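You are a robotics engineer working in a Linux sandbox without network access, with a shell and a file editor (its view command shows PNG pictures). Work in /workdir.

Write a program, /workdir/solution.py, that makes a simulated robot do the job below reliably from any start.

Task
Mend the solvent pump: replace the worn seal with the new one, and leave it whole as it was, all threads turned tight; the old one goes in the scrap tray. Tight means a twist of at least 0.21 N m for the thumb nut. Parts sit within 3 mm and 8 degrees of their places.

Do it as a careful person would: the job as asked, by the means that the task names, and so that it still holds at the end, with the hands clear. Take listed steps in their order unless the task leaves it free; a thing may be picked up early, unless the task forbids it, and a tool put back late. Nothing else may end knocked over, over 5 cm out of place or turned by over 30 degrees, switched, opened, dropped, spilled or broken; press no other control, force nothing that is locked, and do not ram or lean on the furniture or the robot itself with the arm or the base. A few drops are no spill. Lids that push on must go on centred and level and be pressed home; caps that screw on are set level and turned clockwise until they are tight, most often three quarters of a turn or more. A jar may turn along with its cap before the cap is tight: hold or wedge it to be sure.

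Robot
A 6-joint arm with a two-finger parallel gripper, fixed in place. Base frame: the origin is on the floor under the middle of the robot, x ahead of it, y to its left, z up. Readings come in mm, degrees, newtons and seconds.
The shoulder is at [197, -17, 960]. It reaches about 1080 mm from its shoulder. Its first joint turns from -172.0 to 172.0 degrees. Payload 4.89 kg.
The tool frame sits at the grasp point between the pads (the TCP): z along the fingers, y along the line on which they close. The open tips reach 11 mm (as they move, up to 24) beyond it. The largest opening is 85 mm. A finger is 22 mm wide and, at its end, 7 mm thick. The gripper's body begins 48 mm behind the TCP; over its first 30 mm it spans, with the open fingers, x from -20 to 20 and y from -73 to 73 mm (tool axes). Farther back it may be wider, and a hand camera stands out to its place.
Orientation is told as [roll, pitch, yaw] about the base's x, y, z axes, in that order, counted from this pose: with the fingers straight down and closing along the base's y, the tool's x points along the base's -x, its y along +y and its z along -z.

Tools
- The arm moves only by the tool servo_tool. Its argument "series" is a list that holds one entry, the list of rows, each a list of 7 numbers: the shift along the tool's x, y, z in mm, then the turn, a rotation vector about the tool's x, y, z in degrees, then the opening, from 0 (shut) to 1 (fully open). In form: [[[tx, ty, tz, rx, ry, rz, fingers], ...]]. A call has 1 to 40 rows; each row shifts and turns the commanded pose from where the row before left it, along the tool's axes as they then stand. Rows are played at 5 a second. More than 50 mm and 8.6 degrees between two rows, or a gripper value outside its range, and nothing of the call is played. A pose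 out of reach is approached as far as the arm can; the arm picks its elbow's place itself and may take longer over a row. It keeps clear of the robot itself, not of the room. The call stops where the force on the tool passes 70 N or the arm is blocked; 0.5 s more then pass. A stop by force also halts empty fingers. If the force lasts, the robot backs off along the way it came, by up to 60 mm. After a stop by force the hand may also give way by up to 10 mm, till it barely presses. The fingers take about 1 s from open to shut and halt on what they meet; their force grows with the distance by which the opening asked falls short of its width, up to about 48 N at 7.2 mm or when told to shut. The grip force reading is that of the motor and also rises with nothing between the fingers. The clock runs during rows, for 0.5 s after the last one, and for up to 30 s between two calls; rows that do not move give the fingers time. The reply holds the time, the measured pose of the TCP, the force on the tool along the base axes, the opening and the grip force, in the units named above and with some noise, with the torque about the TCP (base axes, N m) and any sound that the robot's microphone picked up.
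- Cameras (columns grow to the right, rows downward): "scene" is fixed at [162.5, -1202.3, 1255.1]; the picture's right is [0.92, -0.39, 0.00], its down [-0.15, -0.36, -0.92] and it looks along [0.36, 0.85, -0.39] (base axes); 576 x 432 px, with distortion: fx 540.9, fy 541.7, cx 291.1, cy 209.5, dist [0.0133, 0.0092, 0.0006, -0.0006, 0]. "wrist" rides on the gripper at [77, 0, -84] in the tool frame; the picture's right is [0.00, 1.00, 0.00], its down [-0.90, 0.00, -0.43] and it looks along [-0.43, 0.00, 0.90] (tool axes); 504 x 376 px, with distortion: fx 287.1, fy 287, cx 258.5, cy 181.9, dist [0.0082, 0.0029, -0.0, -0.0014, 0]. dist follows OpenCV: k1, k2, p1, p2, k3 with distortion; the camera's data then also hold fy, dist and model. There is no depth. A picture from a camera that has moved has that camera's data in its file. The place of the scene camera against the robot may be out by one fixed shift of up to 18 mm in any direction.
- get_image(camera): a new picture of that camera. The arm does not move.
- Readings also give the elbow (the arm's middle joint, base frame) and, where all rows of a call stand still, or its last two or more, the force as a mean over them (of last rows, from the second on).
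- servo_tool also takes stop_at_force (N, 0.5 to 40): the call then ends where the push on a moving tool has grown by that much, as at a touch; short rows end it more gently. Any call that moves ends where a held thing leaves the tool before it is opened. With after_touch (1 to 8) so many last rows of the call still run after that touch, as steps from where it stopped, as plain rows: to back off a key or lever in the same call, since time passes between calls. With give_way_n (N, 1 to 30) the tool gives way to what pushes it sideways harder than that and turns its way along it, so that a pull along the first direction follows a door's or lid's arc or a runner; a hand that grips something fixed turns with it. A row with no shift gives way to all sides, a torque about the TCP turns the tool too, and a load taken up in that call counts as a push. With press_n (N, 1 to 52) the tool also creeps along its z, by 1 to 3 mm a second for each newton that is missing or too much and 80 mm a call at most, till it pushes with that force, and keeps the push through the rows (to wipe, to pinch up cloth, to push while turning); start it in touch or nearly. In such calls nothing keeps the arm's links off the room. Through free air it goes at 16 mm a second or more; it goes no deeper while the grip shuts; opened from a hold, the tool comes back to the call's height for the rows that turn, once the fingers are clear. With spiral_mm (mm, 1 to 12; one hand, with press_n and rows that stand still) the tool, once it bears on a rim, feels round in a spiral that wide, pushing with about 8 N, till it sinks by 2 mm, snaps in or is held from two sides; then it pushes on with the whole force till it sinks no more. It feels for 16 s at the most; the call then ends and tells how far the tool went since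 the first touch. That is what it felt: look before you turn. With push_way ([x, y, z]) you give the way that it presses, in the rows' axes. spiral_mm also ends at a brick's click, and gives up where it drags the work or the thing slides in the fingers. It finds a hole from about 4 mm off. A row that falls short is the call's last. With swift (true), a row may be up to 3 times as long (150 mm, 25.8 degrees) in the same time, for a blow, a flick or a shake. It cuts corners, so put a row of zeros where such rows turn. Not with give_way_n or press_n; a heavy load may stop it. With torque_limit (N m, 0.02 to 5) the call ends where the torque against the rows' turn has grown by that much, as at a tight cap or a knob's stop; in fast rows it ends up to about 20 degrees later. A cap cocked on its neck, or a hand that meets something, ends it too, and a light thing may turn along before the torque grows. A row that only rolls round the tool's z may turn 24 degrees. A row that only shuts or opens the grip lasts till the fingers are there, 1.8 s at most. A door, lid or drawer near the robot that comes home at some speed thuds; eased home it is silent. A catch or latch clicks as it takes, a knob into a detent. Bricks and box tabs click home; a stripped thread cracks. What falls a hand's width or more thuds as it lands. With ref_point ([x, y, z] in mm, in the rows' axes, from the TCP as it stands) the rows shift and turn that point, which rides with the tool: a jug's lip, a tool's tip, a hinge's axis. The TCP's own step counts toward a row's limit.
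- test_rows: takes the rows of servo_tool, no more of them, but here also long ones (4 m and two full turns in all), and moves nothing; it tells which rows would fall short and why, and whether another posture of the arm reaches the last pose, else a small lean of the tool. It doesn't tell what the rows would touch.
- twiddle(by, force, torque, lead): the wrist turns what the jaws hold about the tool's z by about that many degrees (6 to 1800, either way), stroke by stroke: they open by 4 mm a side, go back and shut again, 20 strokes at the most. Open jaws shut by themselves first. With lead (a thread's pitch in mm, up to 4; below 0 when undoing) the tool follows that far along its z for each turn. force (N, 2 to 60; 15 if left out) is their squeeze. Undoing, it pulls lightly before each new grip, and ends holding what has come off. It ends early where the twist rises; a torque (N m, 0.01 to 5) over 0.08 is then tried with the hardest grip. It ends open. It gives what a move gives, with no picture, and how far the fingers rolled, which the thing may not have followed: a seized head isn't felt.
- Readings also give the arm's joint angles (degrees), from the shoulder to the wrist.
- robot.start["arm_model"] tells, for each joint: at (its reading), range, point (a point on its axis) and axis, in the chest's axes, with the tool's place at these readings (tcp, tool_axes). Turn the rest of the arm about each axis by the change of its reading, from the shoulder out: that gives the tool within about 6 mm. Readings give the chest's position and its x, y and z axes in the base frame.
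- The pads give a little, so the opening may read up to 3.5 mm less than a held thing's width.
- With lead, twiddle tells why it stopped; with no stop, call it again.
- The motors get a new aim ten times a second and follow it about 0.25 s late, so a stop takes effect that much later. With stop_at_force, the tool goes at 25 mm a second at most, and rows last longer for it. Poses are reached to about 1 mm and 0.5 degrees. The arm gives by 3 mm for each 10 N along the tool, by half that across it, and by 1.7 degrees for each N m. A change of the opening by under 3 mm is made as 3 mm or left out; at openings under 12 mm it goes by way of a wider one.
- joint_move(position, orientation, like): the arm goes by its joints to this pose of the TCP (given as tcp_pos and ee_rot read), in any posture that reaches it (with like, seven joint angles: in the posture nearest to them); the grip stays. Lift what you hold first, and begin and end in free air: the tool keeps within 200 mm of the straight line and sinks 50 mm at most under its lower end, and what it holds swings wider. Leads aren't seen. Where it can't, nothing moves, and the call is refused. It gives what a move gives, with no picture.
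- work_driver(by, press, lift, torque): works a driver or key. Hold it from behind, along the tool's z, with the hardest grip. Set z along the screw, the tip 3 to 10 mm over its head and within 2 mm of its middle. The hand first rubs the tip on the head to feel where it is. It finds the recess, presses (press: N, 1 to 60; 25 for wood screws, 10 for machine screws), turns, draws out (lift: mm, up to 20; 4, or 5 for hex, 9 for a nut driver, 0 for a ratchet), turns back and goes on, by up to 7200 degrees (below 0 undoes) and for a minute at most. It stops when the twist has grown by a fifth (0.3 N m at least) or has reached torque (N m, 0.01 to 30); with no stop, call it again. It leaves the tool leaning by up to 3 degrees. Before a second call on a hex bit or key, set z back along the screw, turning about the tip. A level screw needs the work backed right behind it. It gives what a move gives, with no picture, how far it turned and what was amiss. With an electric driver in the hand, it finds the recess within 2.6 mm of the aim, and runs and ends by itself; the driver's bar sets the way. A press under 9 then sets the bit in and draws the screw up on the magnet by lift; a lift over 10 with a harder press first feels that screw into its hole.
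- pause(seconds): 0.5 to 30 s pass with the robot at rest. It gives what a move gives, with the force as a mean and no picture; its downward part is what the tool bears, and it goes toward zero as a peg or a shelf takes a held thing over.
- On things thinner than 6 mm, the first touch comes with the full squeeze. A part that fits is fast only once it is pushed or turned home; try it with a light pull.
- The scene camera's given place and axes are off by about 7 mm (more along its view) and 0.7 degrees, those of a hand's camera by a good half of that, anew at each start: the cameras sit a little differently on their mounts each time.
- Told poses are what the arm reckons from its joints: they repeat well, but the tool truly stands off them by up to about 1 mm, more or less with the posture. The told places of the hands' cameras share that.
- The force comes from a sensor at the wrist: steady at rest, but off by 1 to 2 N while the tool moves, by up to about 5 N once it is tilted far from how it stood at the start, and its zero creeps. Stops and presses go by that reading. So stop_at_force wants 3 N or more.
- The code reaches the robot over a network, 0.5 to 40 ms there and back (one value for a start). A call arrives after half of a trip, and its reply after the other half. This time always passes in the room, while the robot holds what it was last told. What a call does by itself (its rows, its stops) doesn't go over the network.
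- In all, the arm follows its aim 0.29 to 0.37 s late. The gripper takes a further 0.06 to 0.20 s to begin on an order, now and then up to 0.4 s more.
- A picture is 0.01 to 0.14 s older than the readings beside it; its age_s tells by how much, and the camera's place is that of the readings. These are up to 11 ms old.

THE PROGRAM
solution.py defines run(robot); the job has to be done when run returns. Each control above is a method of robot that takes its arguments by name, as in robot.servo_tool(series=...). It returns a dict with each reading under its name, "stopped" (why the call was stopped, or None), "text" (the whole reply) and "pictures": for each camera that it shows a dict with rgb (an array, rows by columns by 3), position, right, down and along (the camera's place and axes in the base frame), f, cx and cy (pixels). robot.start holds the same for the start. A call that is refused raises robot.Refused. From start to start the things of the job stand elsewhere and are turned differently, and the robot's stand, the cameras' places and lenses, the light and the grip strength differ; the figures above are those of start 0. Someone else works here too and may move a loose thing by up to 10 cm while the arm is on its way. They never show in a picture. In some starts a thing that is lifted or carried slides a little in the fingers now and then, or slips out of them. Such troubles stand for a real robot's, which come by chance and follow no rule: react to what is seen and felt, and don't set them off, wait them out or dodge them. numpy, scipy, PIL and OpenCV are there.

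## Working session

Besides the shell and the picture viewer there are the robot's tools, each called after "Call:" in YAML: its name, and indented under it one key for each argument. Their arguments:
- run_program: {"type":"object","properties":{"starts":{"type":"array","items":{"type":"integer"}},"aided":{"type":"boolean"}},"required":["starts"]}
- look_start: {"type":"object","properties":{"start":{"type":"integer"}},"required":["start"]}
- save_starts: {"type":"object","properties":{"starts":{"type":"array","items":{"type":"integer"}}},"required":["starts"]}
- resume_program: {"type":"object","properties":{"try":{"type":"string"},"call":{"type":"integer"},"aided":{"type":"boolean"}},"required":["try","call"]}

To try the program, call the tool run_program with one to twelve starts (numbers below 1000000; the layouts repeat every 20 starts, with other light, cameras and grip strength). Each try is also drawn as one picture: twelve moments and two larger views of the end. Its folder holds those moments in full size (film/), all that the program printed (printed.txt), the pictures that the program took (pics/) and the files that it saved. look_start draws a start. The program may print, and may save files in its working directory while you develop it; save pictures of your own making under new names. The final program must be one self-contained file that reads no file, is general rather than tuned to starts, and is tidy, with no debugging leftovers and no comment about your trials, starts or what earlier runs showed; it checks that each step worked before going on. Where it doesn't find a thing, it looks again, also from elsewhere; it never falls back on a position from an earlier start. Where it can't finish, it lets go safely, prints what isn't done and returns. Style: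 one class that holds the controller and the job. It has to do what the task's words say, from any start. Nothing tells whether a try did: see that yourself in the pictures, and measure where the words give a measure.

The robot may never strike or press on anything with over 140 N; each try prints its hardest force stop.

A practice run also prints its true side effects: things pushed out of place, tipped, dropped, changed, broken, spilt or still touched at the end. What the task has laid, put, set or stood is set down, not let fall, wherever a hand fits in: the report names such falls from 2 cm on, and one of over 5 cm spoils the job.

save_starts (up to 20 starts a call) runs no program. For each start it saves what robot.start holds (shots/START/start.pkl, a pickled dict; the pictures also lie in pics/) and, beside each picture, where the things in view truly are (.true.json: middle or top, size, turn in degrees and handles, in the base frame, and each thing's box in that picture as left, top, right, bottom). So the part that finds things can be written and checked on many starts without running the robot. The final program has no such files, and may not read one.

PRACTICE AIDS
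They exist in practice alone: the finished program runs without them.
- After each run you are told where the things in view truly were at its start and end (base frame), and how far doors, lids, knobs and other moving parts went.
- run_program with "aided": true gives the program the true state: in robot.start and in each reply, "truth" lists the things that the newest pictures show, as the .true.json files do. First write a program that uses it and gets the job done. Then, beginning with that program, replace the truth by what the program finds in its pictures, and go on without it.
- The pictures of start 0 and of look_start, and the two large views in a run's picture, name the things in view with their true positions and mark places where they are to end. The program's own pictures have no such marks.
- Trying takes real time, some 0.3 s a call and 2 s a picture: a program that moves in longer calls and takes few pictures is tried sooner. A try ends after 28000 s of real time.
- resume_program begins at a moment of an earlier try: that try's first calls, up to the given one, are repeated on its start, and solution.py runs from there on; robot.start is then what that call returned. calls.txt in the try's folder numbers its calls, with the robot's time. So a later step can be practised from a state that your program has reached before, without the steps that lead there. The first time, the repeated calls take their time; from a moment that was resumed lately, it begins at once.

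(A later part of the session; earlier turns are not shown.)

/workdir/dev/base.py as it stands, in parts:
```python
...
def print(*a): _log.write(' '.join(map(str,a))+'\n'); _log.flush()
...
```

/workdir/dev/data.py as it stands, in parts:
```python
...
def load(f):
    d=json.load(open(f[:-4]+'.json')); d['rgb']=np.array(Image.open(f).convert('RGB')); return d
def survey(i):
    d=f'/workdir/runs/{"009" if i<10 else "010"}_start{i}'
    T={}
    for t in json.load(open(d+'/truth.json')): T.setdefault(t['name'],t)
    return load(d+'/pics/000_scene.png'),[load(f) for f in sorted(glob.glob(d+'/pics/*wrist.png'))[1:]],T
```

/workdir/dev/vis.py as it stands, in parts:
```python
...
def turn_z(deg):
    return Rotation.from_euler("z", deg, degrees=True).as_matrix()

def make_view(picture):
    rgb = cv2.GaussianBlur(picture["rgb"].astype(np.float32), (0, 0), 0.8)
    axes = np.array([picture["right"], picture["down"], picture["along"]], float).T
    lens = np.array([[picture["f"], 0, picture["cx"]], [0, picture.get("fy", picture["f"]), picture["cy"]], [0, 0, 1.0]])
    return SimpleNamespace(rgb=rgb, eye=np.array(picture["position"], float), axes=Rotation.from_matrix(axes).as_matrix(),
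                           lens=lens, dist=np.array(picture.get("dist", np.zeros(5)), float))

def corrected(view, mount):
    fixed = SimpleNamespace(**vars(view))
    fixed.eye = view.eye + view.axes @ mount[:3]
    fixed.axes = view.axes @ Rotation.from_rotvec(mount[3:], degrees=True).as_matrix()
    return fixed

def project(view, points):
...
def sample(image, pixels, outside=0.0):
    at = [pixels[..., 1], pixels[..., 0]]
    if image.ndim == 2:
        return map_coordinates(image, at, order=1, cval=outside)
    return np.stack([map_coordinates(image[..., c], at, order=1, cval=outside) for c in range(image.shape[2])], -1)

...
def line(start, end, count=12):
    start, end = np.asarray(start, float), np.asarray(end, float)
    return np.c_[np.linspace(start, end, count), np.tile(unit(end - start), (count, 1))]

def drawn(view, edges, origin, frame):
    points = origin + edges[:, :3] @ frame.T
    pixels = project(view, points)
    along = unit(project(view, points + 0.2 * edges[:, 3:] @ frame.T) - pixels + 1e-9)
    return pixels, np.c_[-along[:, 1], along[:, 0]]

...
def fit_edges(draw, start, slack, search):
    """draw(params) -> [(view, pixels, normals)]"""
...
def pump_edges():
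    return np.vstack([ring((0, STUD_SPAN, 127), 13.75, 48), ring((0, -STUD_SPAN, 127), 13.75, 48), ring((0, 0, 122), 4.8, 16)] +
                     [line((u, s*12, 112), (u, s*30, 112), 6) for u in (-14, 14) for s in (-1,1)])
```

```bash
cd /workdir && cat dev/base.py && cat dev/e4.py && cat dev/data.py && cat /tmp/t2.py && cat dev/mont.py
```

```text
import numpy as np, cv2, time
from scipy.spatial.transform import Rotation as Rot
_log=open('log.txt','w')
def print(*a): _log.write(' '.join(map(str,a))+'\n'); _log.flush()
R0=np.diag([-1.,1.,-1.])
def rot_of(r): return Rot.from_euler('xyz',r['ee_rot'],degrees=True).as_matrix()@R0
def down(yaw,pitch=0,roll=0):
    return Rot.from_euler('xyz',[roll,pitch,yaw],degrees=True).as_matrix()@R0
class B:
    def __init__(s,robot,gap=None):
        s.robot=robot; s.r=robot.start
        if 'tcp_pos' not in s.r: s.r=robot.pause(seconds=0.5)
        s.grip=min(1,(gap or s.r['finger_gap'])/85); s.sync()
    def sync(s): s.cp,s.cR=s.p,s.R
    @property
    def p(s): return np.array(s.r['tcp_pos'],float)
    @property
    def R(s): return rot_of(s.r)
    def rows(s,p,R=None,grip=None,step=40,astep=8,n=None):
        R=s.cR if R is None else R
        if grip is not None: s.grip=grip/85
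        p0,Ra=s.cp,s.cR
        rv=Rot.from_matrix(Ra.T@R).as_rotvec()
        d=np.array(p,float)-p0
        if n is None: n=int(max(1,np.ceil(np.linalg.norm(d)/step),np.ceil(np.degrees(np.linalg.norm(rv))/astep)))
        out=[]
        for i in range(n):
            Ri=Ra@Rot.from_rotvec(rv*i/n).as_matrix()
            out.append([*map(float,Ri.T@d/n),*map(float,np.degrees(rv)/n),float(s.grip)])
        return out
    def servo(s,rows,tag='',**k):
        s.r=s.robot.servo_tool(series=[rows],**k)
        for r in rows:
            s.cp=s.cp+s.cR@np.array(r[:3]); s.cR=s.cR@Rot.from_rotvec(r[3:6],degrees=True).as_matrix()
        s.grip=rows[-1][6]
        s.show(tag)
        if s.r['stopped'] or 'press_n' in k: s.sync()
        elif np.linalg.norm(s.r['force'][:2])<2 and abs(s.r['force'][2])<4.5: s.cp=s.p+np.clip(s.cp-s.p,-.6,.6)
        return s.r
    def show(s,tag=''):
        r=s.r
        extra={k:v for k,v in r.items() if not k.startswith('stopped') and k not in ('mean force','stopped','text','time_s','tcp_pos','ee_rot','force','wrist_torque','finger_gap','grasp_force','joint angles','elbow',"joints allow a turn about the tool's z of",'chest position','chest axes','truth','pictures')}
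        print(tag,'t',r['time_s'],'p',r['tcp_pos'],'e',np.round(s.p-s.cp,1),'rot',r['ee_rot'],'F',r['force'],'T',r.get('wrist_torque'),'gap',r['finger_gap'],'gf',r['grasp_force'],(r['stopped'] or '')[:70],extra or '')
    def still(s,n=1): return [[0,0,0,0,0,0,float(s.grip)]]*n
    def go(s,p,R=None,grip=None,step=40,tag='go',hold=0,**k):
        rows=s.rows(p,R,grip,step)
        return s.servo(rows+s.still(hold),tag,**k)
    def dz(s,dz,**k): return s.go(s.cp+[0,0,dz],**k)
    def jaws(s,mm,tag='jaws'):
        s.grip=mm/85
        return s.servo(s.still(),tag)
    def roll(s,deg,dz=0,step=23.5):
        n=int(np.ceil(abs(deg)/step)); return [[0,0,dz/n,0,0,deg/n,float(s.grip)]]*n
    def pic(s,cam='wrist',tag=''):
        r=s.robot.get_image(camera=cam); s.last=r
        if tag: print('PIC',tag,[(t['name'],*t.get('centre'),t.get('yaw'),t.get('tilt')) for t in r.get('truth',[]) if t['name'] in('thumb nut','clamp bar','pump head','new seal','worn seal') and tag.split()[0] in t['name']])
        return r['pictures'][cam]
    def things(s,name,r=None):
        return [t for t in (r or s.robot.start)['truth'] if t['name']==name]
    @property
    def j6(s): return s.r['joint angles'][6]
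def unscrew(b,xy):
    b.go([*xy,900],down(0),grip=38)
    b.go([*xy,878.3],down(0),hold=1)
    b.servo(b.roll(168-b.j6),'back')
    S=336
    for i in range(7):
        b.grip=22/85
        rows=b.still()+b.roll(-S,-S/360)
        if i<6:
            b.grip=38/85; rows+=b.still()+b.roll(S)
        if i==0:
            b.servo(rows[:1],'close')
            for k in range(4): b.servo([[0,0,0,0,0,-3,22/85]],'break')
            b.servo([[0,0,0,0,0,12,22/85]],'re')
        b.servo(rows,'stroke')
    b.dz(3,hold=2,tag='pull')
    b.dz(25,step=10,tag='lift')
    b.servo(b.roll(b.r['ee_rot'][2]),'unroll')
    b.go(b.cp,down(0))
def place(b,xy,z,gap,R=None):
    b.go([*xy,b.cp[2]],R)
    b.go([*xy,z+6],hold=1); b.pic(tag='held')
    b.dz(-10,step=2,stop_at_force=4,tag='touch')
    b.jaws(gap); b.dz(50); b.pic(tag='placed')
def run(robot):
    b=B(robot)
    b.go([515,-447,960],down(0),grip=38)
    unscrew(b,[515,-447]); b.pic(tag='nut off')
    place(b,[440,-540],766,40); b.go([440,-540,920])
    unscrew(b,[515,-353]); b.pic(tag='nut off')
    place(b,[440,-600],766,40); b.go([440,-600,920])
    b.go([515,-400,900],down(-90),grip=42); b.pic(tag='bar')
    b.go([515,-400,865.5],hold=1); b.pic(tag='bar')
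    b.jaws(20); b.dz(3,tag='pull',hold=2); b.dz(42,step=10); b.pic(tag='bar off')
    place(b,[520,-570],765.5,42,down(-90)); b.go([520,-570,930])
    b.go([515,-400,900],down(-90),grip=60); b.pic(tag='head')
    b.go([515,-400,840],hold=1); b.pic(tag='head')
    b.jaws(36); b.dz(3,tag='pull',hold=2); b.dz(10,step=5,hold=2); b.dz(70,step=10); b.pic(tag='head off')
    b.go([440,-290,923],down(0))
    place(b,[440,-290],780,60); b.go([440,-290,930])
    b.go([515,-400,900],down(0),grip=40); b.pic(tag='seal')
    b.go([470,-400,860],down(0,-30)); b.pic(tag='seal')
    b.go([515,-400,920],down(0))
    b.go([515,-400,900],down(-90)); b.pic(tag='seal'); print(b.last['truth'])
    b.go([515,-400,850],down(-90)); b.pic(tag='seal')
import json,glob,numpy as np
from PIL import Image
def load(f):
    d=json.load(open(f[:-4]+'.json')); d['rgb']=np.array(Image.open(f).convert('RGB')); return d
def survey(i):
    d=f'/workdir/runs/{"009" if i<10 else "010"}_start{i}'
    T={}
    for t in json.load(open(d+'/truth.json')): T.setdefault(t['name'],t)
    return load(d+'/pics/000_scene.png'),[load(f) for f in sorted(glob.glob(d+'/pics/*wrist.png'))[1:]],T
import sys,time; sys.path.insert(0,'/workdir/dev')
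from vis import *; from data import *
E=pump_edges(); tiles=[]
for i in range(20):
    sc,ws,T=survey(i); P=np.array(T['pump head']['centre']); th=T['pump head']['yaw']+90
    _,m,h=pump_candidates(make_view(ws[0]),740)[0]
    out=f'{i:2d}'
    for sel in ([3,4,5],[3,4,5,6],[0,3,4,5]):
        views=[make_view(ws[k]) for k in sel]
        draw=lambda p:[(v,*drawn(corrected(v,p[3:]),E,np.array([p[0],p[1],740]),turn_z(p[2]))) for v in views]
        t=time.time()
        p,q,ms,w=fit_edges(draw,np.r_[m[:2],h,np.zeros(6)],np.array([10,10,5,4,4,4,.5,.5,.5]),24)
        out+=f' | {np.round(p[:2]-P[:2],2)} {(p[2]-th+180)%360-180:.2f} q{q:.2f}'
        if sel==[3,4,5,6]: out+=f' {np.round(p[3:],1)}'
        if sel==[3,4,5] and i in (1,3,12):
            for k,(v,px,n) in zip(sel,draw(p)):
                im=cv2.resize(ws[k]['rgb'],None,fx=3,fy=3,interpolation=cv2.INTER_CUBIC)
                for x in px: cv2.circle(im,tuple(np.int32(x*3+1.5)),1,(255,0,0),-1)
                tiles.append(im[210:900,420:1140])
    print(out,f'{time.time()-t:.1f}s')
Image.fromarray(np.vstack([np.hstack(tiles[k:k+3]) for k in (0,3)])).save('/tmp/m.png')
import sys,numpy as np
from PIL import Image,ImageDraw
# usage: mont.py out cols scale files...
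out,cols,sc=sys.argv[1],int(sys.argv[2]),float(sys.argv[3]); fs=sys.argv[4:]
ims=[]
for f in fs:
    crop=None
    if '@' in f: f,c=f.split('@'); crop=tuple(map(int,c.split(',')))
    im=Image.open(f).convert('RGB')
    if crop: im=im.crop(crop)
    im=im.resize((int(im.width*sc),int(im.height*sc)),Image.BICUBIC)
    ImageDraw.Draw(im).text((3,3),'/'.join(f.split('/')[-3::2]),fill=(255,255,0)); ims.append(im)
w=max(i.width for i in ims);h=max(i.height for i in ims)
M=Image.new('RGB',(w*cols,h*((len(ims)+cols-1)//cols)))
for k,i in enumerate(ims): M.paste(i,(w*(k%cols),h*(k//cols)))
M.save(out)
```

View /workdir/start0/pics/000_scene.png

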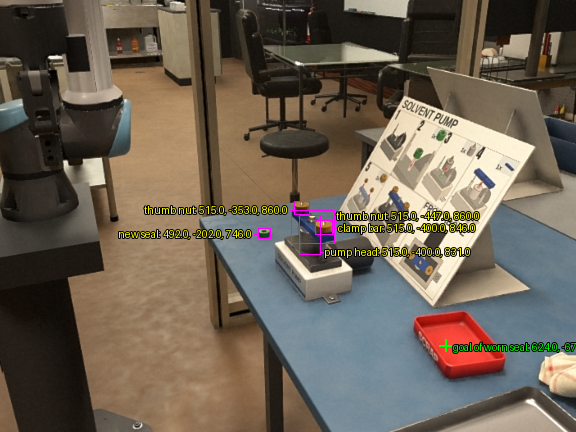

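```bash
cd /workdir && ls runs/006_start0/pics | head -80; ls runs/009_start0/pics; cat runs/009_start0/truth.json | python3 -c "
import json,sys
seen=set()
for t in json.load(sys.stdin):
    if t['name'] in seen: continue
    seen.add(t['name']); print(t)
"; cat dev/e7.py; cat dev/e5.py dev/e6.py
```

```text
000_scene.json
000_scene.png
000_wrist.json
000_wrist.png
031_wrist.json
031_wrist.png
035_wrist.json
035_wrist.png
039_wrist.json
039_wrist.png
071_wrist.json
071_wrist.png
074_wrist.json
074_wrist.png
079_wrist.json
079_wrist.png
082_wrist.json
082_wrist.png
084_wrist.json
084_wrist.png
089_wrist.json
089_wrist.png
092_wrist.json
092_wrist.png
097_wrist.json
097_wrist.png
100_wrist.json
100_wrist.png
102_wrist.json
102_wrist.png
108_wrist.json
108_wrist.png
112_wrist.json
112_wrist.png
117_wrist.json
117_wrist.png
120_wrist.json
120_wrist.png
122_wrist.json
122_wrist.png
125_wrist.json
125_wrist.png
128_wrist.json
128_wrist.png
000_scene.json
000_scene.png
000_wrist.json
000_wrist.png
002_wrist.json
002_wrist.png
004_wrist.json
004_wrist.png
007_wrist.json
007_wrist.png
009_wrist.json
009_wrist.png
011_wrist.json
011_wrist.png
015_wrist.json
015_wrist.png
018_wrist.json
018_wrist.png
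{'name': 'new seal', 'centre': [492.0, -202.0, 746.0], 'size': [24.0, 23.0, 12.0], 'yaw': -154.0, 'tilt': 0, 'foot_top_z': [740.0, 752.0]}
{'name': 'pump head', 'centre': [515.0, -400.0, 831.0], 'size': [44.0, 44.0, 62.0], 'yaw': -90.0, 'tilt': 0, 'foot_top_z': [800.0, 862.0]}
{'name': 'clamp bar', 'centre': [515.0, -400.0, 846.0], 'size': [124.0, 28.0, 12.0], 'yaw': -90.0, 'tilt': 0, 'foot_top_z': [840.0, 852.0]}
{'name': 'thumb nut', 'centre': [515.0, -353.0, 860.0], 'size': [28.0, 28.0, 15.0], 'yaw': -90.0, 'tilt': 0, 'foot_top_z': [852.0, 867.0]}
{'name': 'scrap', 'top': [624.0, -678.0, 744.0], 'size': [114.0, 84.0], 'yaw': -101.0}
{'name': 'pump leaflet', 'centre': [771.0, -374.0, 873.0], 'size': [420.0, 193.0, 265.0], 'yaw': -95.0, 'tilt': 0, 'foot_top_z': [740.0, 1005.0]}
{'name': 'scrap tray', 'centre': [624.0, -678.0, 752.0], 'size': [120.0, 90.0, 25.0], 'yaw': -101.0, 'tilt': 0, 'foot_top_z': [740.0, 765.0]}
import json
def run(robot):
    b=B(robot)
    h=b.things('pump head')[0]; P=np.array(h['centre'][:2]); th=h['yaw']+90
    c,s=np.cos(np.radians(th)),np.sin(np.radians(th)); M=np.array([[c,-s],[s,c]])
    seen={}
    for (u,v,z,dy,pt) in [(-40,0,1090,0,0),(30,170,1070,0,-5),(30,-170,1050,0,-5),(0,0,930,0,0),(0,0,930,80,0),(0,0,930,-90,0),(0,0,930,-130 if th==0 else 170,0)]:
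        R=down(th+dy,pt)
        if dy==170: b.go([*P,930],down(th+40))
        if dy==-90: b.go([*P,930],down(th))
        b.go([*(P+M@[u,v]),z],R,hold=1); b.pic()
        for t in b.last['truth']: seen[t['name']+str(t.get('centre',''))]=t
    json.dump(list(seen.values()),open('truth.json','w'))
    open('printed_end','w')
def seat(b,xy,z0,z1,tag):
    b.go([*xy,z0],hold=2,tag='above'); b.pic(tag=tag)
    for i in range(4):
        b.go([*xy,z1],step=2,stop_at_force=5,tag='down')
        if not b.r['stopped'] or b.p[2]<z1+5: break
        b.servo(b.still(3),press_n=10,spiral_mm=4,tag='spiral')
    b.servo(b.still(5),press_n=12,tag='press')
    b.servo(b.still(5),press_n=25,tag='press')
    b.pic(tag=tag)
def run(robot):
    b=B(robot,40)
    P=[515,-400]
    b.go([*P,825.5],down(-90),hold=1); b.pic(tag='seal')
    b.jaws(20); 
    for i in range(5): b.dz(2,hold=2,tag='pull')
    b.dz(35,step=10); b.pic(tag='seal')
    b.go([*P,910]); b.go([624,-678,910],down(-11)); b.go([624,-678,780],hold=1); b.pic(tag='seal')
    b.dz(-15,step=2,stop_at_force=4,tag='touch'); b.jaws(36); b.dz(50); b.pic(tag='seal')
    b.go([624,-678,920]); b.go([492,-202,920],down(0),grip=42); b.go([492,-202,810],hold=1); b.pic(tag='new')
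    b.go([492,-202,765.5],hold=1); b.jaws(20); b.dz(20); b.pic(tag='new')
    b.go([492,-202,920]); b.go([*P,920],down(-90))
    seat(b,P,865,822,'new'); b.jaws(38); b.go([*P,920]); b.pic(tag='new')
    b.go([440,-290,920],down(0),grip=60); b.go([440,-290,780],hold=1); b.jaws(36); b.go([440,-290,925]); b.go([*P,925],down(-87))
    seat(b,P,880,837,'head'); b.jaws(58); b.go([*P,920]); b.pic(tag='head')
    b.go([520,-571,920],down(-90),grip=42); b.go([520,-571,765.5],hold=1); b.jaws(20); b.go([520,-571,915]); b.go([*P,915])
    seat(b,P,906,862,'bar'); b.jaws(40); b.go([*P,920]); b.pic(tag='bar')
    b.go([440,-601,920],down(0),grip=42); b.go([440,-601,765.5],hold=1); b.jaws(22); b.go([440,-601,915]); b.go([515,-447,915])
    b.go([515,-447,906],hold=2); b.pic(tag='nut')
def tol(b,xy,z0,z1,tag,offs,ax):
    for d in offs:
        q=np.array(xy)+d*np.array(ax)
        b.go([*q,z0],hold=2,tag=f'above {tag} {d}')
        b.go([*q,z1],step=2,stop_at_force=4,tag='down')
        if b.r['stopped']:
            b.servo(b.still(3),press_n=8,spiral_mm=4,tag='spiral')
            print(b.r['text'].split('time_s')[0], b.r['text'].split('chest axes')[1][55:])
        b.go([*b.p[:2],z0],step=8,hold=1,tag='up'); b.pic(tag=tag)
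def seat(b,xy,z0,z1,tag):
    b.go([*xy,z0],hold=2,tag='above')
    for i in range(4):
        b.go([*xy,z1],step=3,stop_at_force=5,tag='down')
        if not b.r['stopped'] or b.p[2]<z1+5: break
        b.servo(b.still(3),press_n=10,spiral_mm=4,tag='spiral')
    b.pic(tag=tag)
def run(robot):
    b=B(robot,40)
    P=[515,-400]
    b.go([*P,825.5],down(-90),hold=1)
    b.jaws(20); b.dz(45,step=10)
    b.go([*P,910]); b.go([624,-678,910],down(-11)); b.go([624,-678,775],hold=1)
    b.dz(-15,step=2,stop_at_force=4,tag='touch'); b.jaws(36); b.dz(50)
    b.go([624,-678,920]); b.go([492,-202,920],down(0),grip=42)
    b.go([492,-202,765.5],hold=1); b.jaws(20); b.dz(20)
    b.go([492,-202,920]); b.go([*P,920],down(-90))
    tol(b,P,862,840,'new',[0.8,1.5,2.5],[1,0])
    seat(b,P,862,822,'new'); b.jaws(38); b.go([*P,920]); b.pic(tag='new')
    b.go([440,-290,920],down(0),grip=60); b.go([440,-290,780],hold=1); b.jaws(36); b.go([440,-290,925],step=20,tag='lift'); b.pic(tag='head')
    b.go([*P,925],down(-87))
    tol(b,P,878,843,'head',[0.8,1.5,2.5],[1,0])
    seat(b,P,878,837,'head'); b.jaws(58); b.go([*P,920]); b.pic(tag='head')
    b.go([520,-571,920],down(-90),grip=42); b.go([520,-571,765.5],hold=1); b.jaws(20); b.go([520,-571,915]); b.go([*P,915])
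    tol(b,P,904,868,'bar',[0.8,1.5,2.5],[1,0])
    seat(b,P,904,862,'bar'); b.jaws(40); b.go([*P,920]); b.pic(tag='bar')
    N=[515,-447]
    b.go([440,-601,920],down(0),grip=42); b.go([440,-601,765.5],hold=1); b.jaws(22); b.go([440,-601,915]); b.go([*N,915])
    tol(b,N,904,890,'nut',[0.6,1.2,2.2],[1,0])
    b.servo(b.roll(-168-b.j6),'back')
    seat(b,N,904,881,'nut')
    S=330
    for i in range(8):
        b.servo(b.roll(S,S/360),'stroke',torque_limit=0.15)
        if b.r['stopped']: break
        b.grip=38/85
        b.servo(b.still()+b.roll(-S),'back'); b.pic(tag='nut')
        b.go([*N,max(878.3,884-(i+1)*S/360)],hold=1)
        b.jaws(22)
    for i in range(10):
        b.servo([[0,0,0,0,0,2,b.grip]]+b.still(1),'tight')
        if abs(b.r['wrist_torque'][2])>0.45: break
    b.jaws(38); b.pic(tag='nut')
```

```bash
cd /workdir && python3 dev/mont.py /tmp/m.png 4 0.95 $(ls runs/006_start0/pics/*wrist.png | sed -n 2,17p)
```

```text
(no output)
```

View /tmp/m.png

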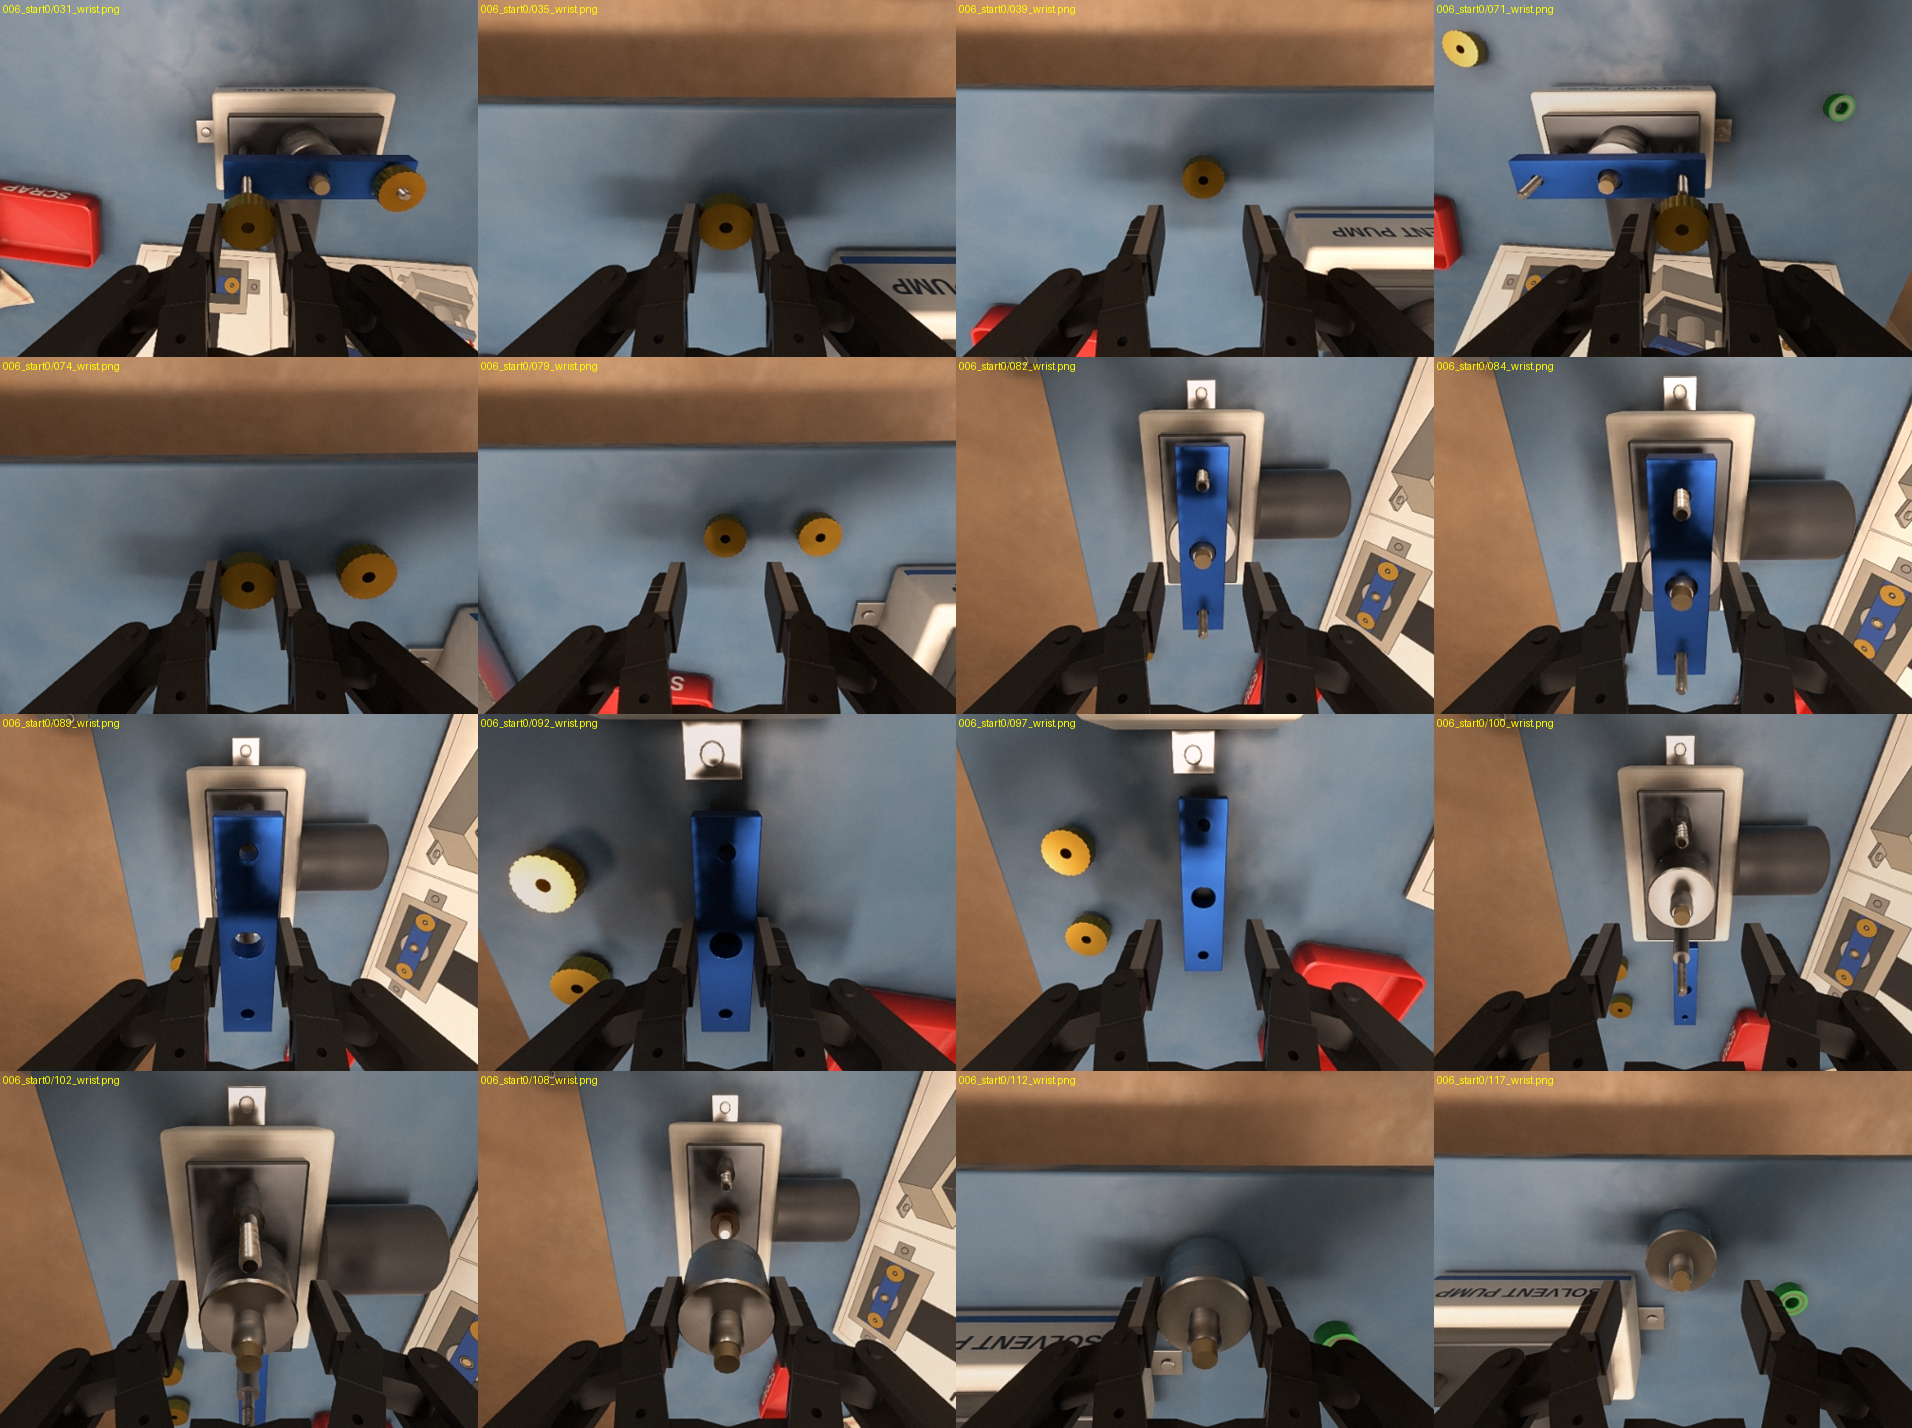

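```bash
cd /workdir && python3 dev/mont.py /tmp/m.png 4 0.95 $(ls runs/006_start0/pics/*wrist.png | sed -n 18,22p) $(ls runs/007_start0/pics/*wrist.png | tail -n 14 | head -12)
```

```text
(no output)
```

View /tmp/m.png

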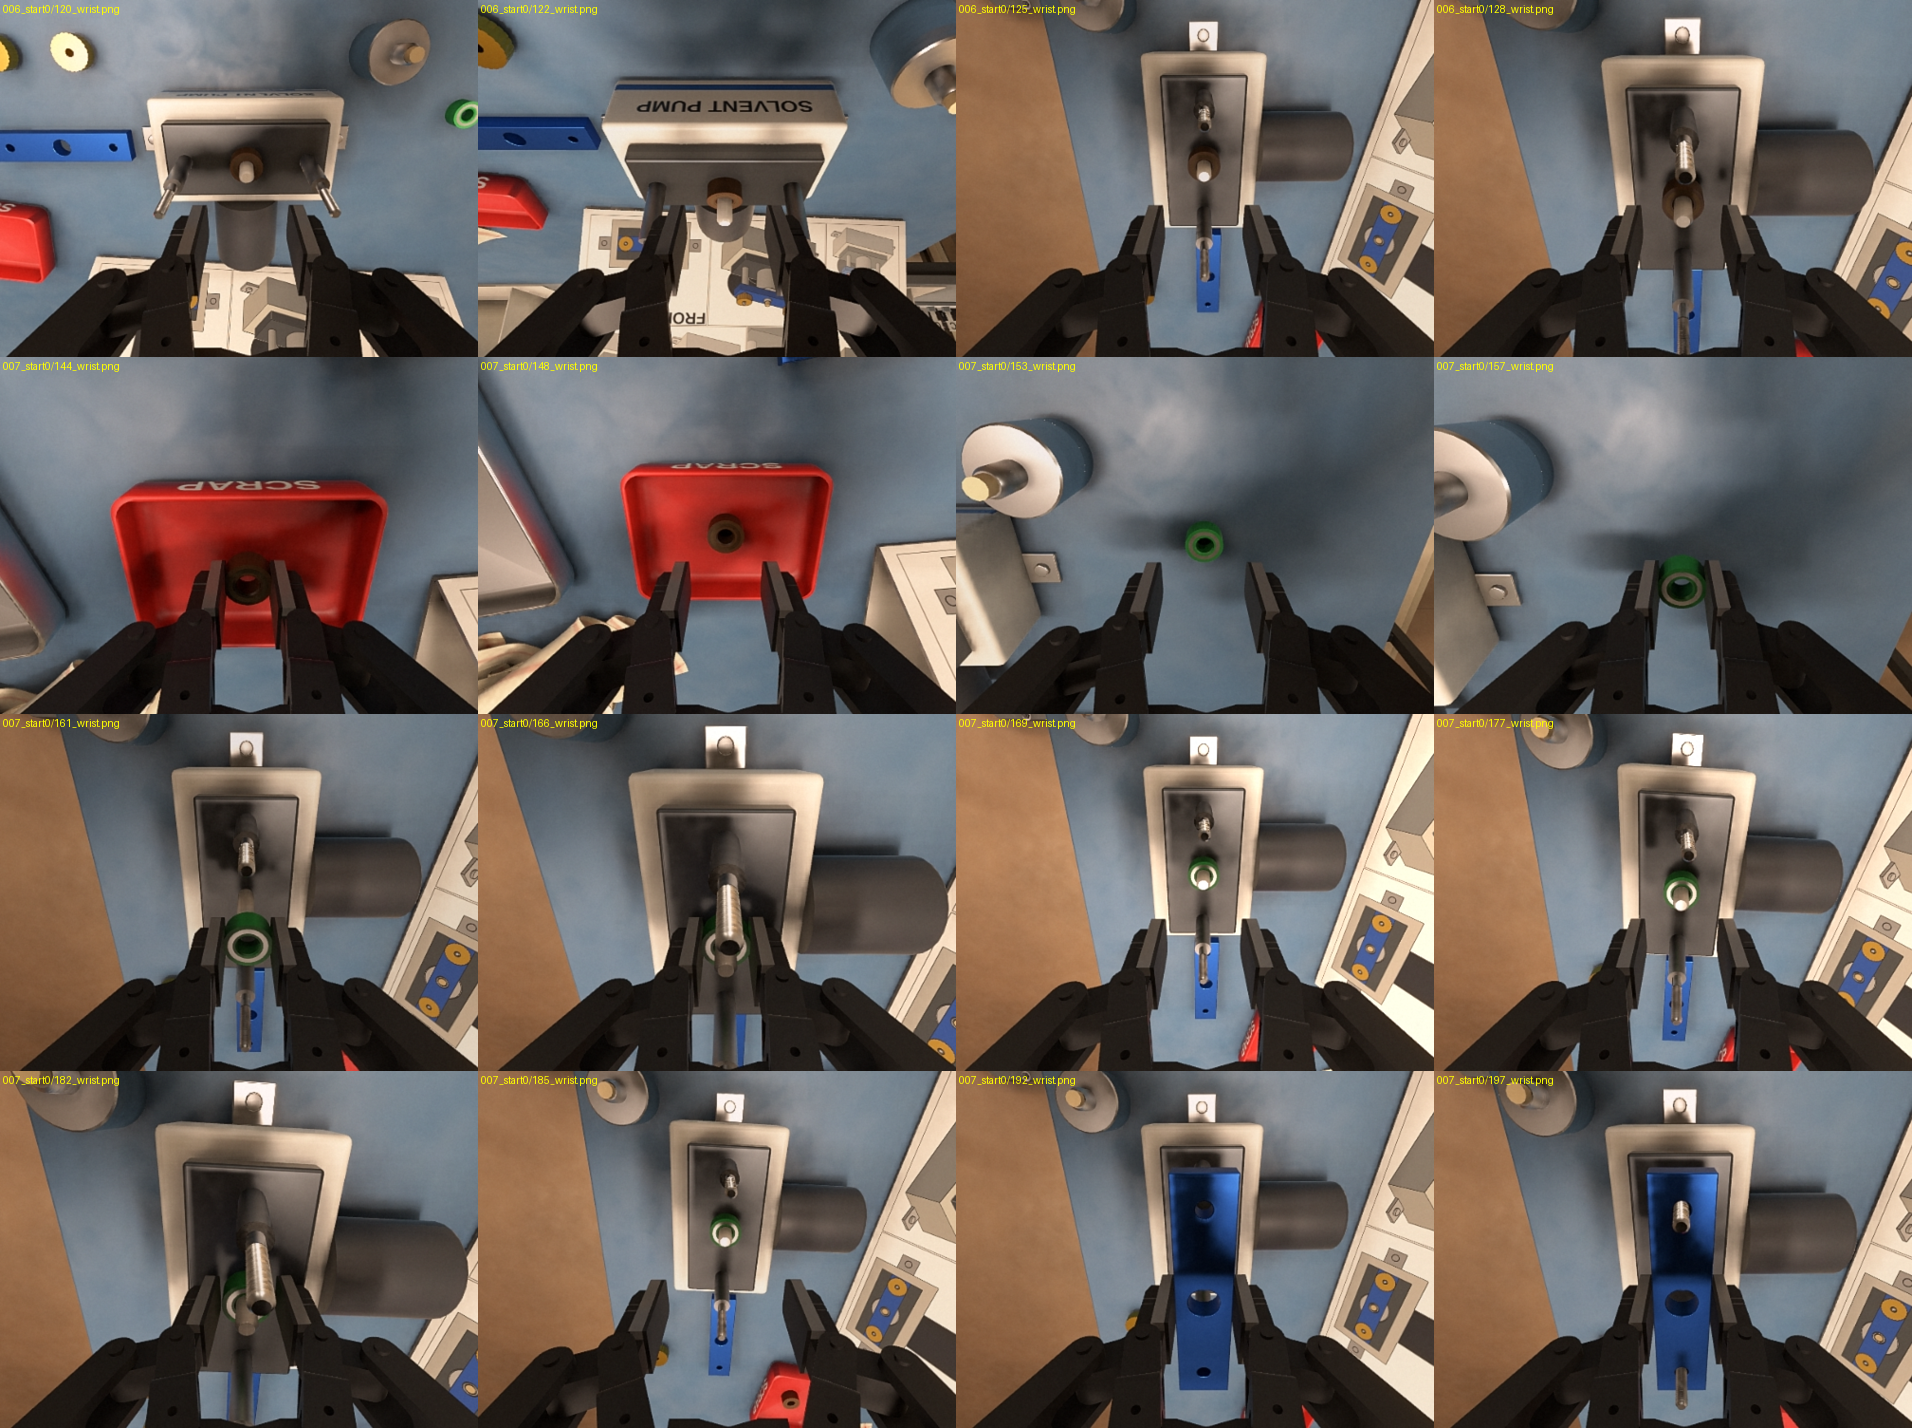

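```bash
cd /workdir && cat > /tmp/t3.py <<'E'
import sys; sys.path.insert(0,'/workdir/dev')
from vis import *; from data import *
for i in range(20):
    sc,ws,T=survey(i); P=np.array(T['pump head']['centre']); th=T['pump head']['yaw']+90; F=turn_z(th)
    L=T['pump leaflet']; LF=turn_z(L['yaw']+90); LC=np.array(L['centre'])
    s=f'{i:2d} P{P[:2]} '
    for n in ('new seal','scrap tray'):
        c=np.array(T[n]['centre']); uv=(c-P)@F; l=(c-LC)@LF
        s+=f'| {n[:5]} uv{np.round(uv[:2])} leaf(front {-(l[0]+96):.0f}, side {l[1]:.0f}) yaw {T[n]["yaw"]+90-th:.0f} '
    print(s, [k for k in T if k not in ('new seal','pump head','clamp bar','thumb nut','scrap','pump leaflet','scrap tray')])
E
python3 /tmp/t3.py; python3 dev/mont.py /tmp/m.png 3 1.25 runs/009_start3/pics/00[2479]_wrist.png runs/009_start3/pics/01[1-9]_wrist.png | head; ls runs/009_start3/pics/
```

```text
 0 P[ 515. -400.] | new s uv[-23. 198.] leaf(front 197, side 147) yaw -64 | scrap uv[ 109. -278.] leaf(front 24, side -316) yaw -11  []
 1 P[ 515. -350.] | new s uv[ 99. 132.] leaf(front 91, side 66) yaw 158 | scrap uv[  78. -297.] leaf(front 44, side -361) yaw -4  []
 2 P[ 515. -450.] | new s uv[-68. 218.] leaf(front 180, side 191) yaw 49 | scrap uv[ 223. -245.] leaf(front 1, side -326) yaw 11  []
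 3 P[187. 682.] | new s uv[81. 57.] leaf(front 199, side 6) yaw 131 | scrap uv[   8. -256.] leaf(front 166, side -313) yaw -22  []
 4 P[ 615. -250.] | new s uv[73. 97.] leaf(front 195, side 229) yaw 253 | scrap uv[   2. -235.] leaf(front 272, side -102) yaw -25  []
 5 P[ 465. -350.] | new s uv[206. 309.] leaf(front 69, side 398) yaw -39 | scrap uv[ 120. -242.] leaf(front 136, side -155) yaw -20  []
 6 P[ 515. -300.] | new s uv[100. 139.] leaf(front 79, side 112) yaw 239 | scrap uv[  58. -187.] leaf(front 133, side -212) yaw 9  []
 7 P[ 615. -300.] | new s uv[156.  55.] leaf(front 86, side 113) yaw 210 | scrap uv[ 152. -177.] leaf(front 114, side -118) yaw -13  []
 8 P[ 565. -350.] | new s uv[121. 283.] leaf(front 226, side 308) yaw -19 | scrap uv[  56. -240.] leaf(front 181, side -217) yaw -33  []
 9 P[ 615. -400.] | new s uv[-38. 116.] leaf(front 250, side 157) yaw 95 | scrap uv[  75. -200.] leaf(front 182, side -172) yaw -33  []
10 P[ 565. -300.] | new s uv[ 92. 219.] leaf(front 105, side 311) yaw 6 | scrap uv[  18. -242.] leaf(front 211, side -144) yaw -12  []
11 P[ 415. -300.] | new s uv[96. 66.] leaf(front 143, side 179) yaw 167 | scrap uv[ 107. -286.] leaf(front 182, side -171) yaw -11  []
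12 P[ 565. -450.] | new s uv[ 37. 163.] leaf(front 267, side 143) yaw 16 | scrap uv[  58. -144.] leaf(front 178, side -152) yaw -31  []
13 P[ 615. -350.] | new s uv[165. 130.] leaf(front 21, side 251) yaw 158 | scrap uv[  34. -194.] leaf(front 231, side -28) yaw -40  []
14 P[ 565. -300.] | new s uv[121. 104.] leaf(front 151, side 66) yaw 262 | scrap uv[  77. -195.] leaf(front 122, side -235) yaw -23  []
15 P[ 465. -250.] | new s uv[154. 121.] leaf(front 74, side 122) yaw 61 | scrap uv[  84. -153.] leaf(front 120, side -157) yaw -4  []
16 P[ 615. -300.] | new s uv[ 27. 174.] leaf(front 244, side 289) yaw 190 | scrap uv[ 148. -249.] leaf(front 123, side -134) yaw -33  []
17 P[ 465. -400.] | new s uv[ 81. 143.] leaf(front 176, side 129) yaw 103 | scrap uv[ 135. -209.] leaf(front 86, side -215) yaw -3  []
18 P[ 615. -400.] | new s uv[-43. 303.] leaf(front 272, side 252) yaw 208 | scrap uv[  -1. -200.] leaf(front 203, side -248) yaw 11  []
19 P[ 515. -350.] | new s uv[247. 307.] leaf(front -61, side 368) yaw 153 | scrap uv[  67. -185.] leaf(front 225, side -71) yaw 4  []
000_scene.json
000_scene.png
000_wrist.json
000_wrist.png
002_wrist.json
002_wrist.png
004_wrist.json
004_wrist.png
007_wrist.json
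007_wrist.png
009_wrist.json
009_wrist.png
011_wrist.json
011_wrist.png
015_wrist.json
015_wrist.png
019_wrist.json
019_wrist.png
```

View /tmp/m.png

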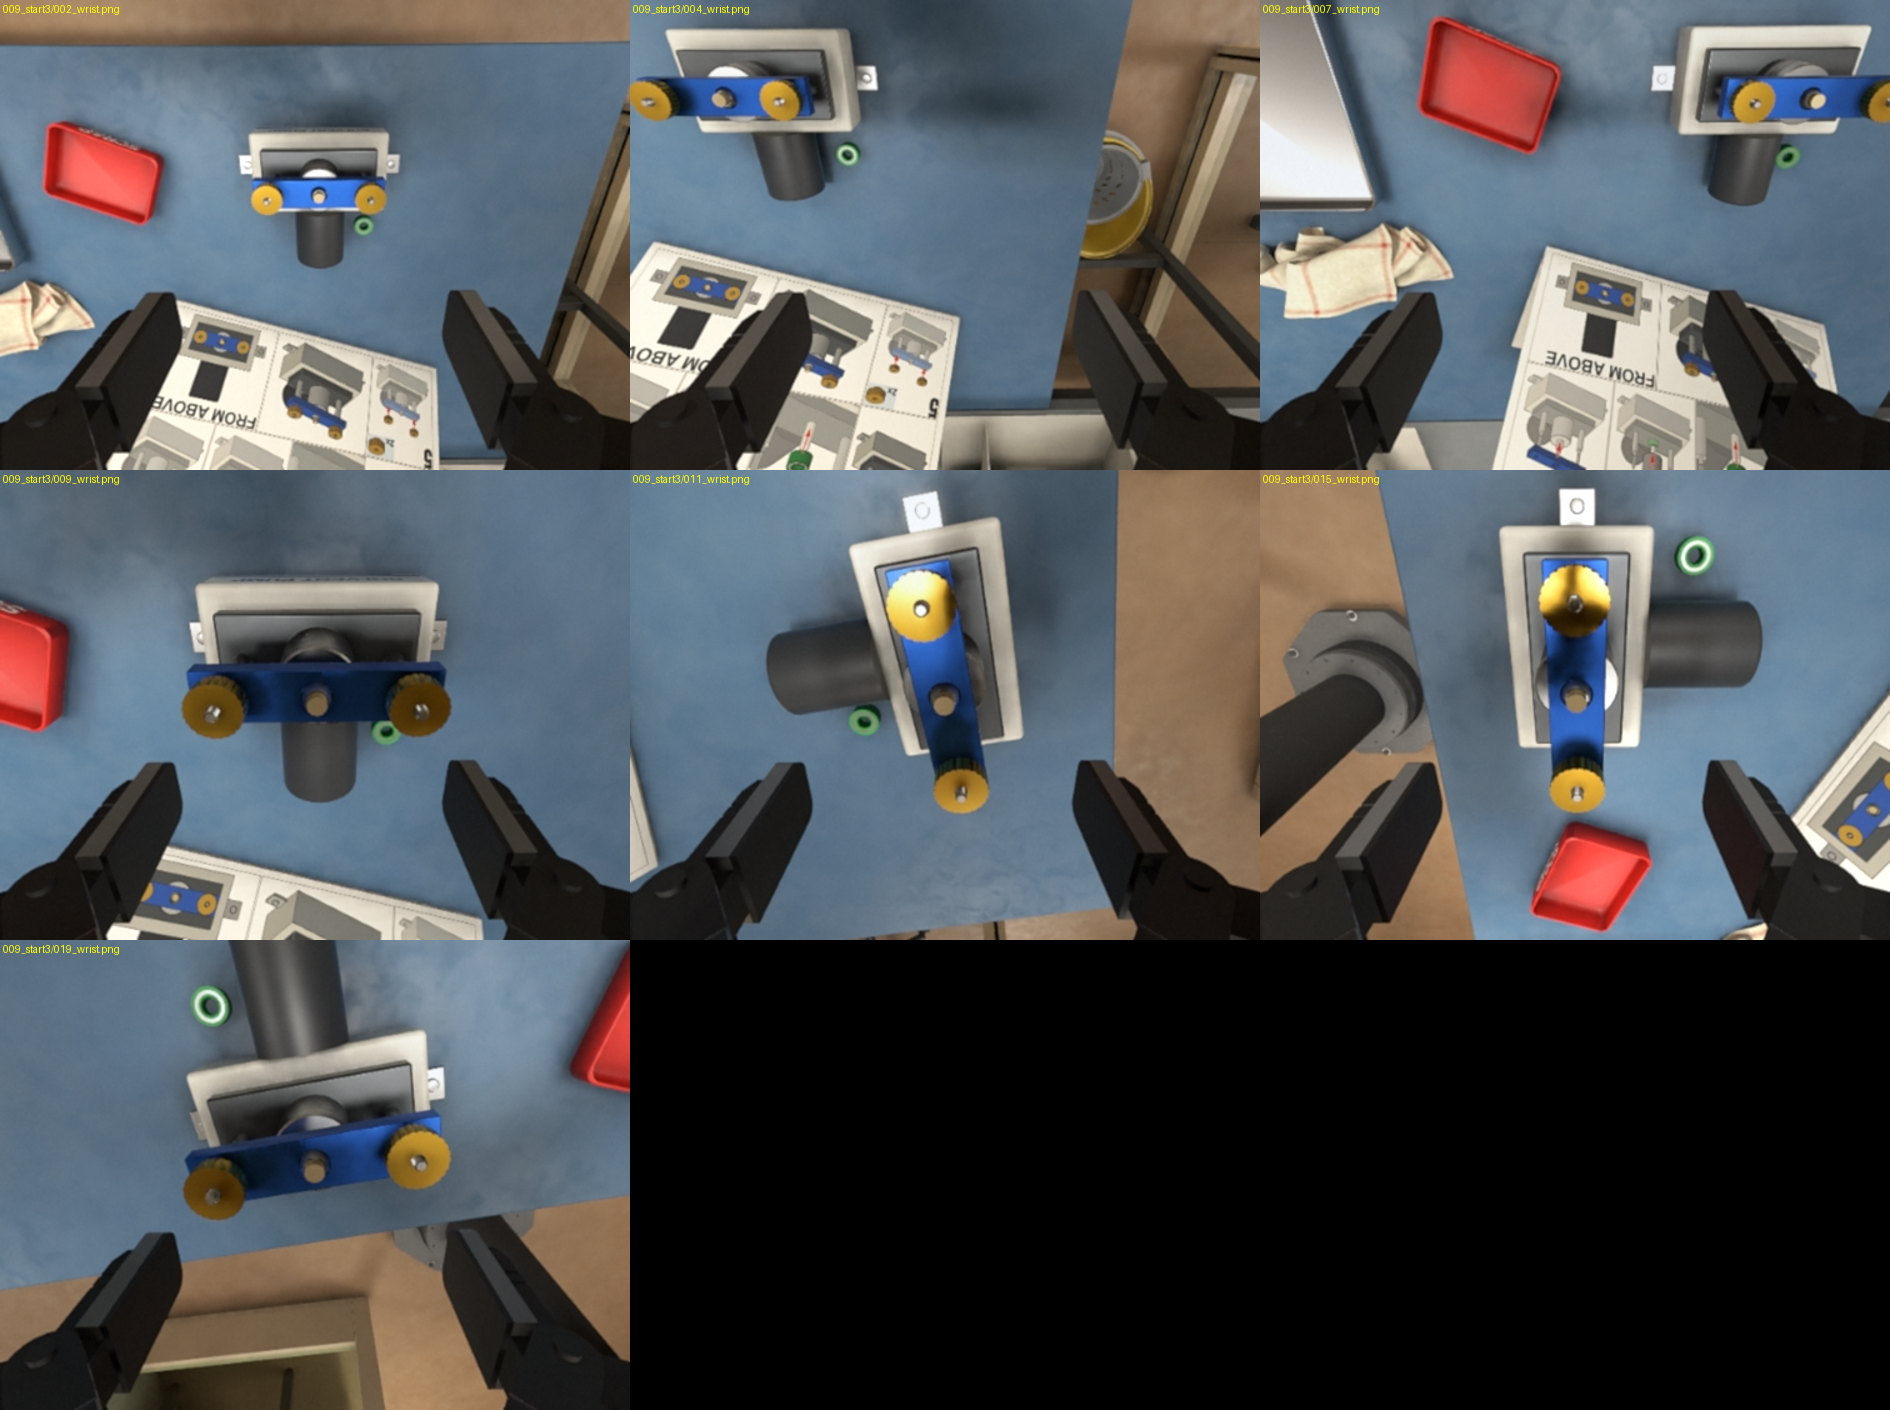

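```bash
cd /workdir && cat > /tmp/t4.py <<'E'
import sys; sys.path.insert(0,'/workdir/dev')
from vis import *; from data import *
# finger profile: rectify on tool plane x=+11
pic=load('runs/006_start0/pics/039_wrist.png'); v=make_view(pic)
v.rgb=pic['rgb'].astype(np.float32)
v.eye=np.array([77,0,-84.]); v.axes=Rotation.from_matrix(np.array([[0,1,0],[-.9,0,-.43],[-.43,0,.9]]).T).as_matrix()
tiles=[]
for X in (11,17):
    y,z=np.meshgrid(np.arange(-80,80,.2),np.arange(-50,40,.2))
    im=sample(v.rgb,project(v,np.stack([np.full_like(y,X),y,z],-1)))
    im=np.uint8(np.clip(255*(im/255)**.45,0,255)).copy()
    for k in range(-80,80,10): cv2.line(im,((k+80)*5,0),((k+80)*5,449),(255,255,0) if k else (255,0,0),1); cv2.putText(im,str(k),((k+80)*5+2,445),0,.4,(255,255,0))
    for k in range(-50,40,10): cv2.line(im,(0,(k+50)*5),(799,(k+50)*5),(255,255,0) if k else (255,0,0),1); cv2.putText(im,str(k),(2,(k+50)*5-2),0,.4,(255,255,0))
    tiles.append(im)
sc,ws,T=survey(3); P=np.array(T['pump head']['centre']); P[2]=740; th=45; F=turn_z(th)
E=pump_edges(); views=[make_view(ws[k]) for k in (3,4,5,6)]
draw=lambda p:[(v,*drawn(corrected(v,p[3:]),E,np.array([p[0],p[1],740]),turn_z(p[2]))) for v in views]
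p,q,ms,w=fit_edges(draw,np.r_[P[:2],th,np.zeros(6)],np.array([10,10,5,4,4,4,.5,.5,.5]),24); print(p,q)
P=np.r_[p[:2],740];F=turn_z(p[2])
def box(u0,u1,v0,v1,z0,z1):
    L=[]
    for z in (z0,z1): L+=[((u0,v0,z),(u1,v0,z)),((u0,v1,z),(u1,v1,z)),((u0,v0,z),(u0,v1,z)),((u1,v0,z),(u1,v1,z))]
    return np.vstack([np.linspace(a,b,40) for a,b in L])
a=np.linspace(0,2*np.pi,60)
pts=np.vstack([box(-45,45,-75,75,0,45),box(-28,28,-62,62,45,60),np.c_[np.full(60,115),27*np.cos(a),30+27*np.sin(a)]])
t2=[]
for k in (1,2,4,5):
    v=corrected(make_view(ws[k]),p[3:]); im=cv2.resize(ws[k]['rgb'],None,fx=2,fy=2,interpolation=cv2.INTER_CUBIC)
    px=project(v,P+pts@F.T)
    for x in px: cv2.circle(im,tuple(np.int32(x*2+1)),1,(255,0,0),-1)
    c=np.int32(project(v,P+F@[30,0,30])*2); im=np.pad(im,((400,400),(400,400),(0,0)))
    t2.append(im[c[1]+400-270:c[1]+400+270,c[0]:c[0]+800])
Image.fromarray(np.vstack([np.hstack(tiles),np.hstack(t2[:2]),np.hstack(t2[2:])])).save('/tmp/m.png')
E
python3 /tmp/t4.py
```

```text
[ 1.87399107e+02  6.83062552e+02  4.53888559e+01  3.50064862e+00
  1.55735883e+00  3.43261888e+00  2.46010600e-01  1.29957201e-01
 -1.35932338e-02] 0.917033314704895
```

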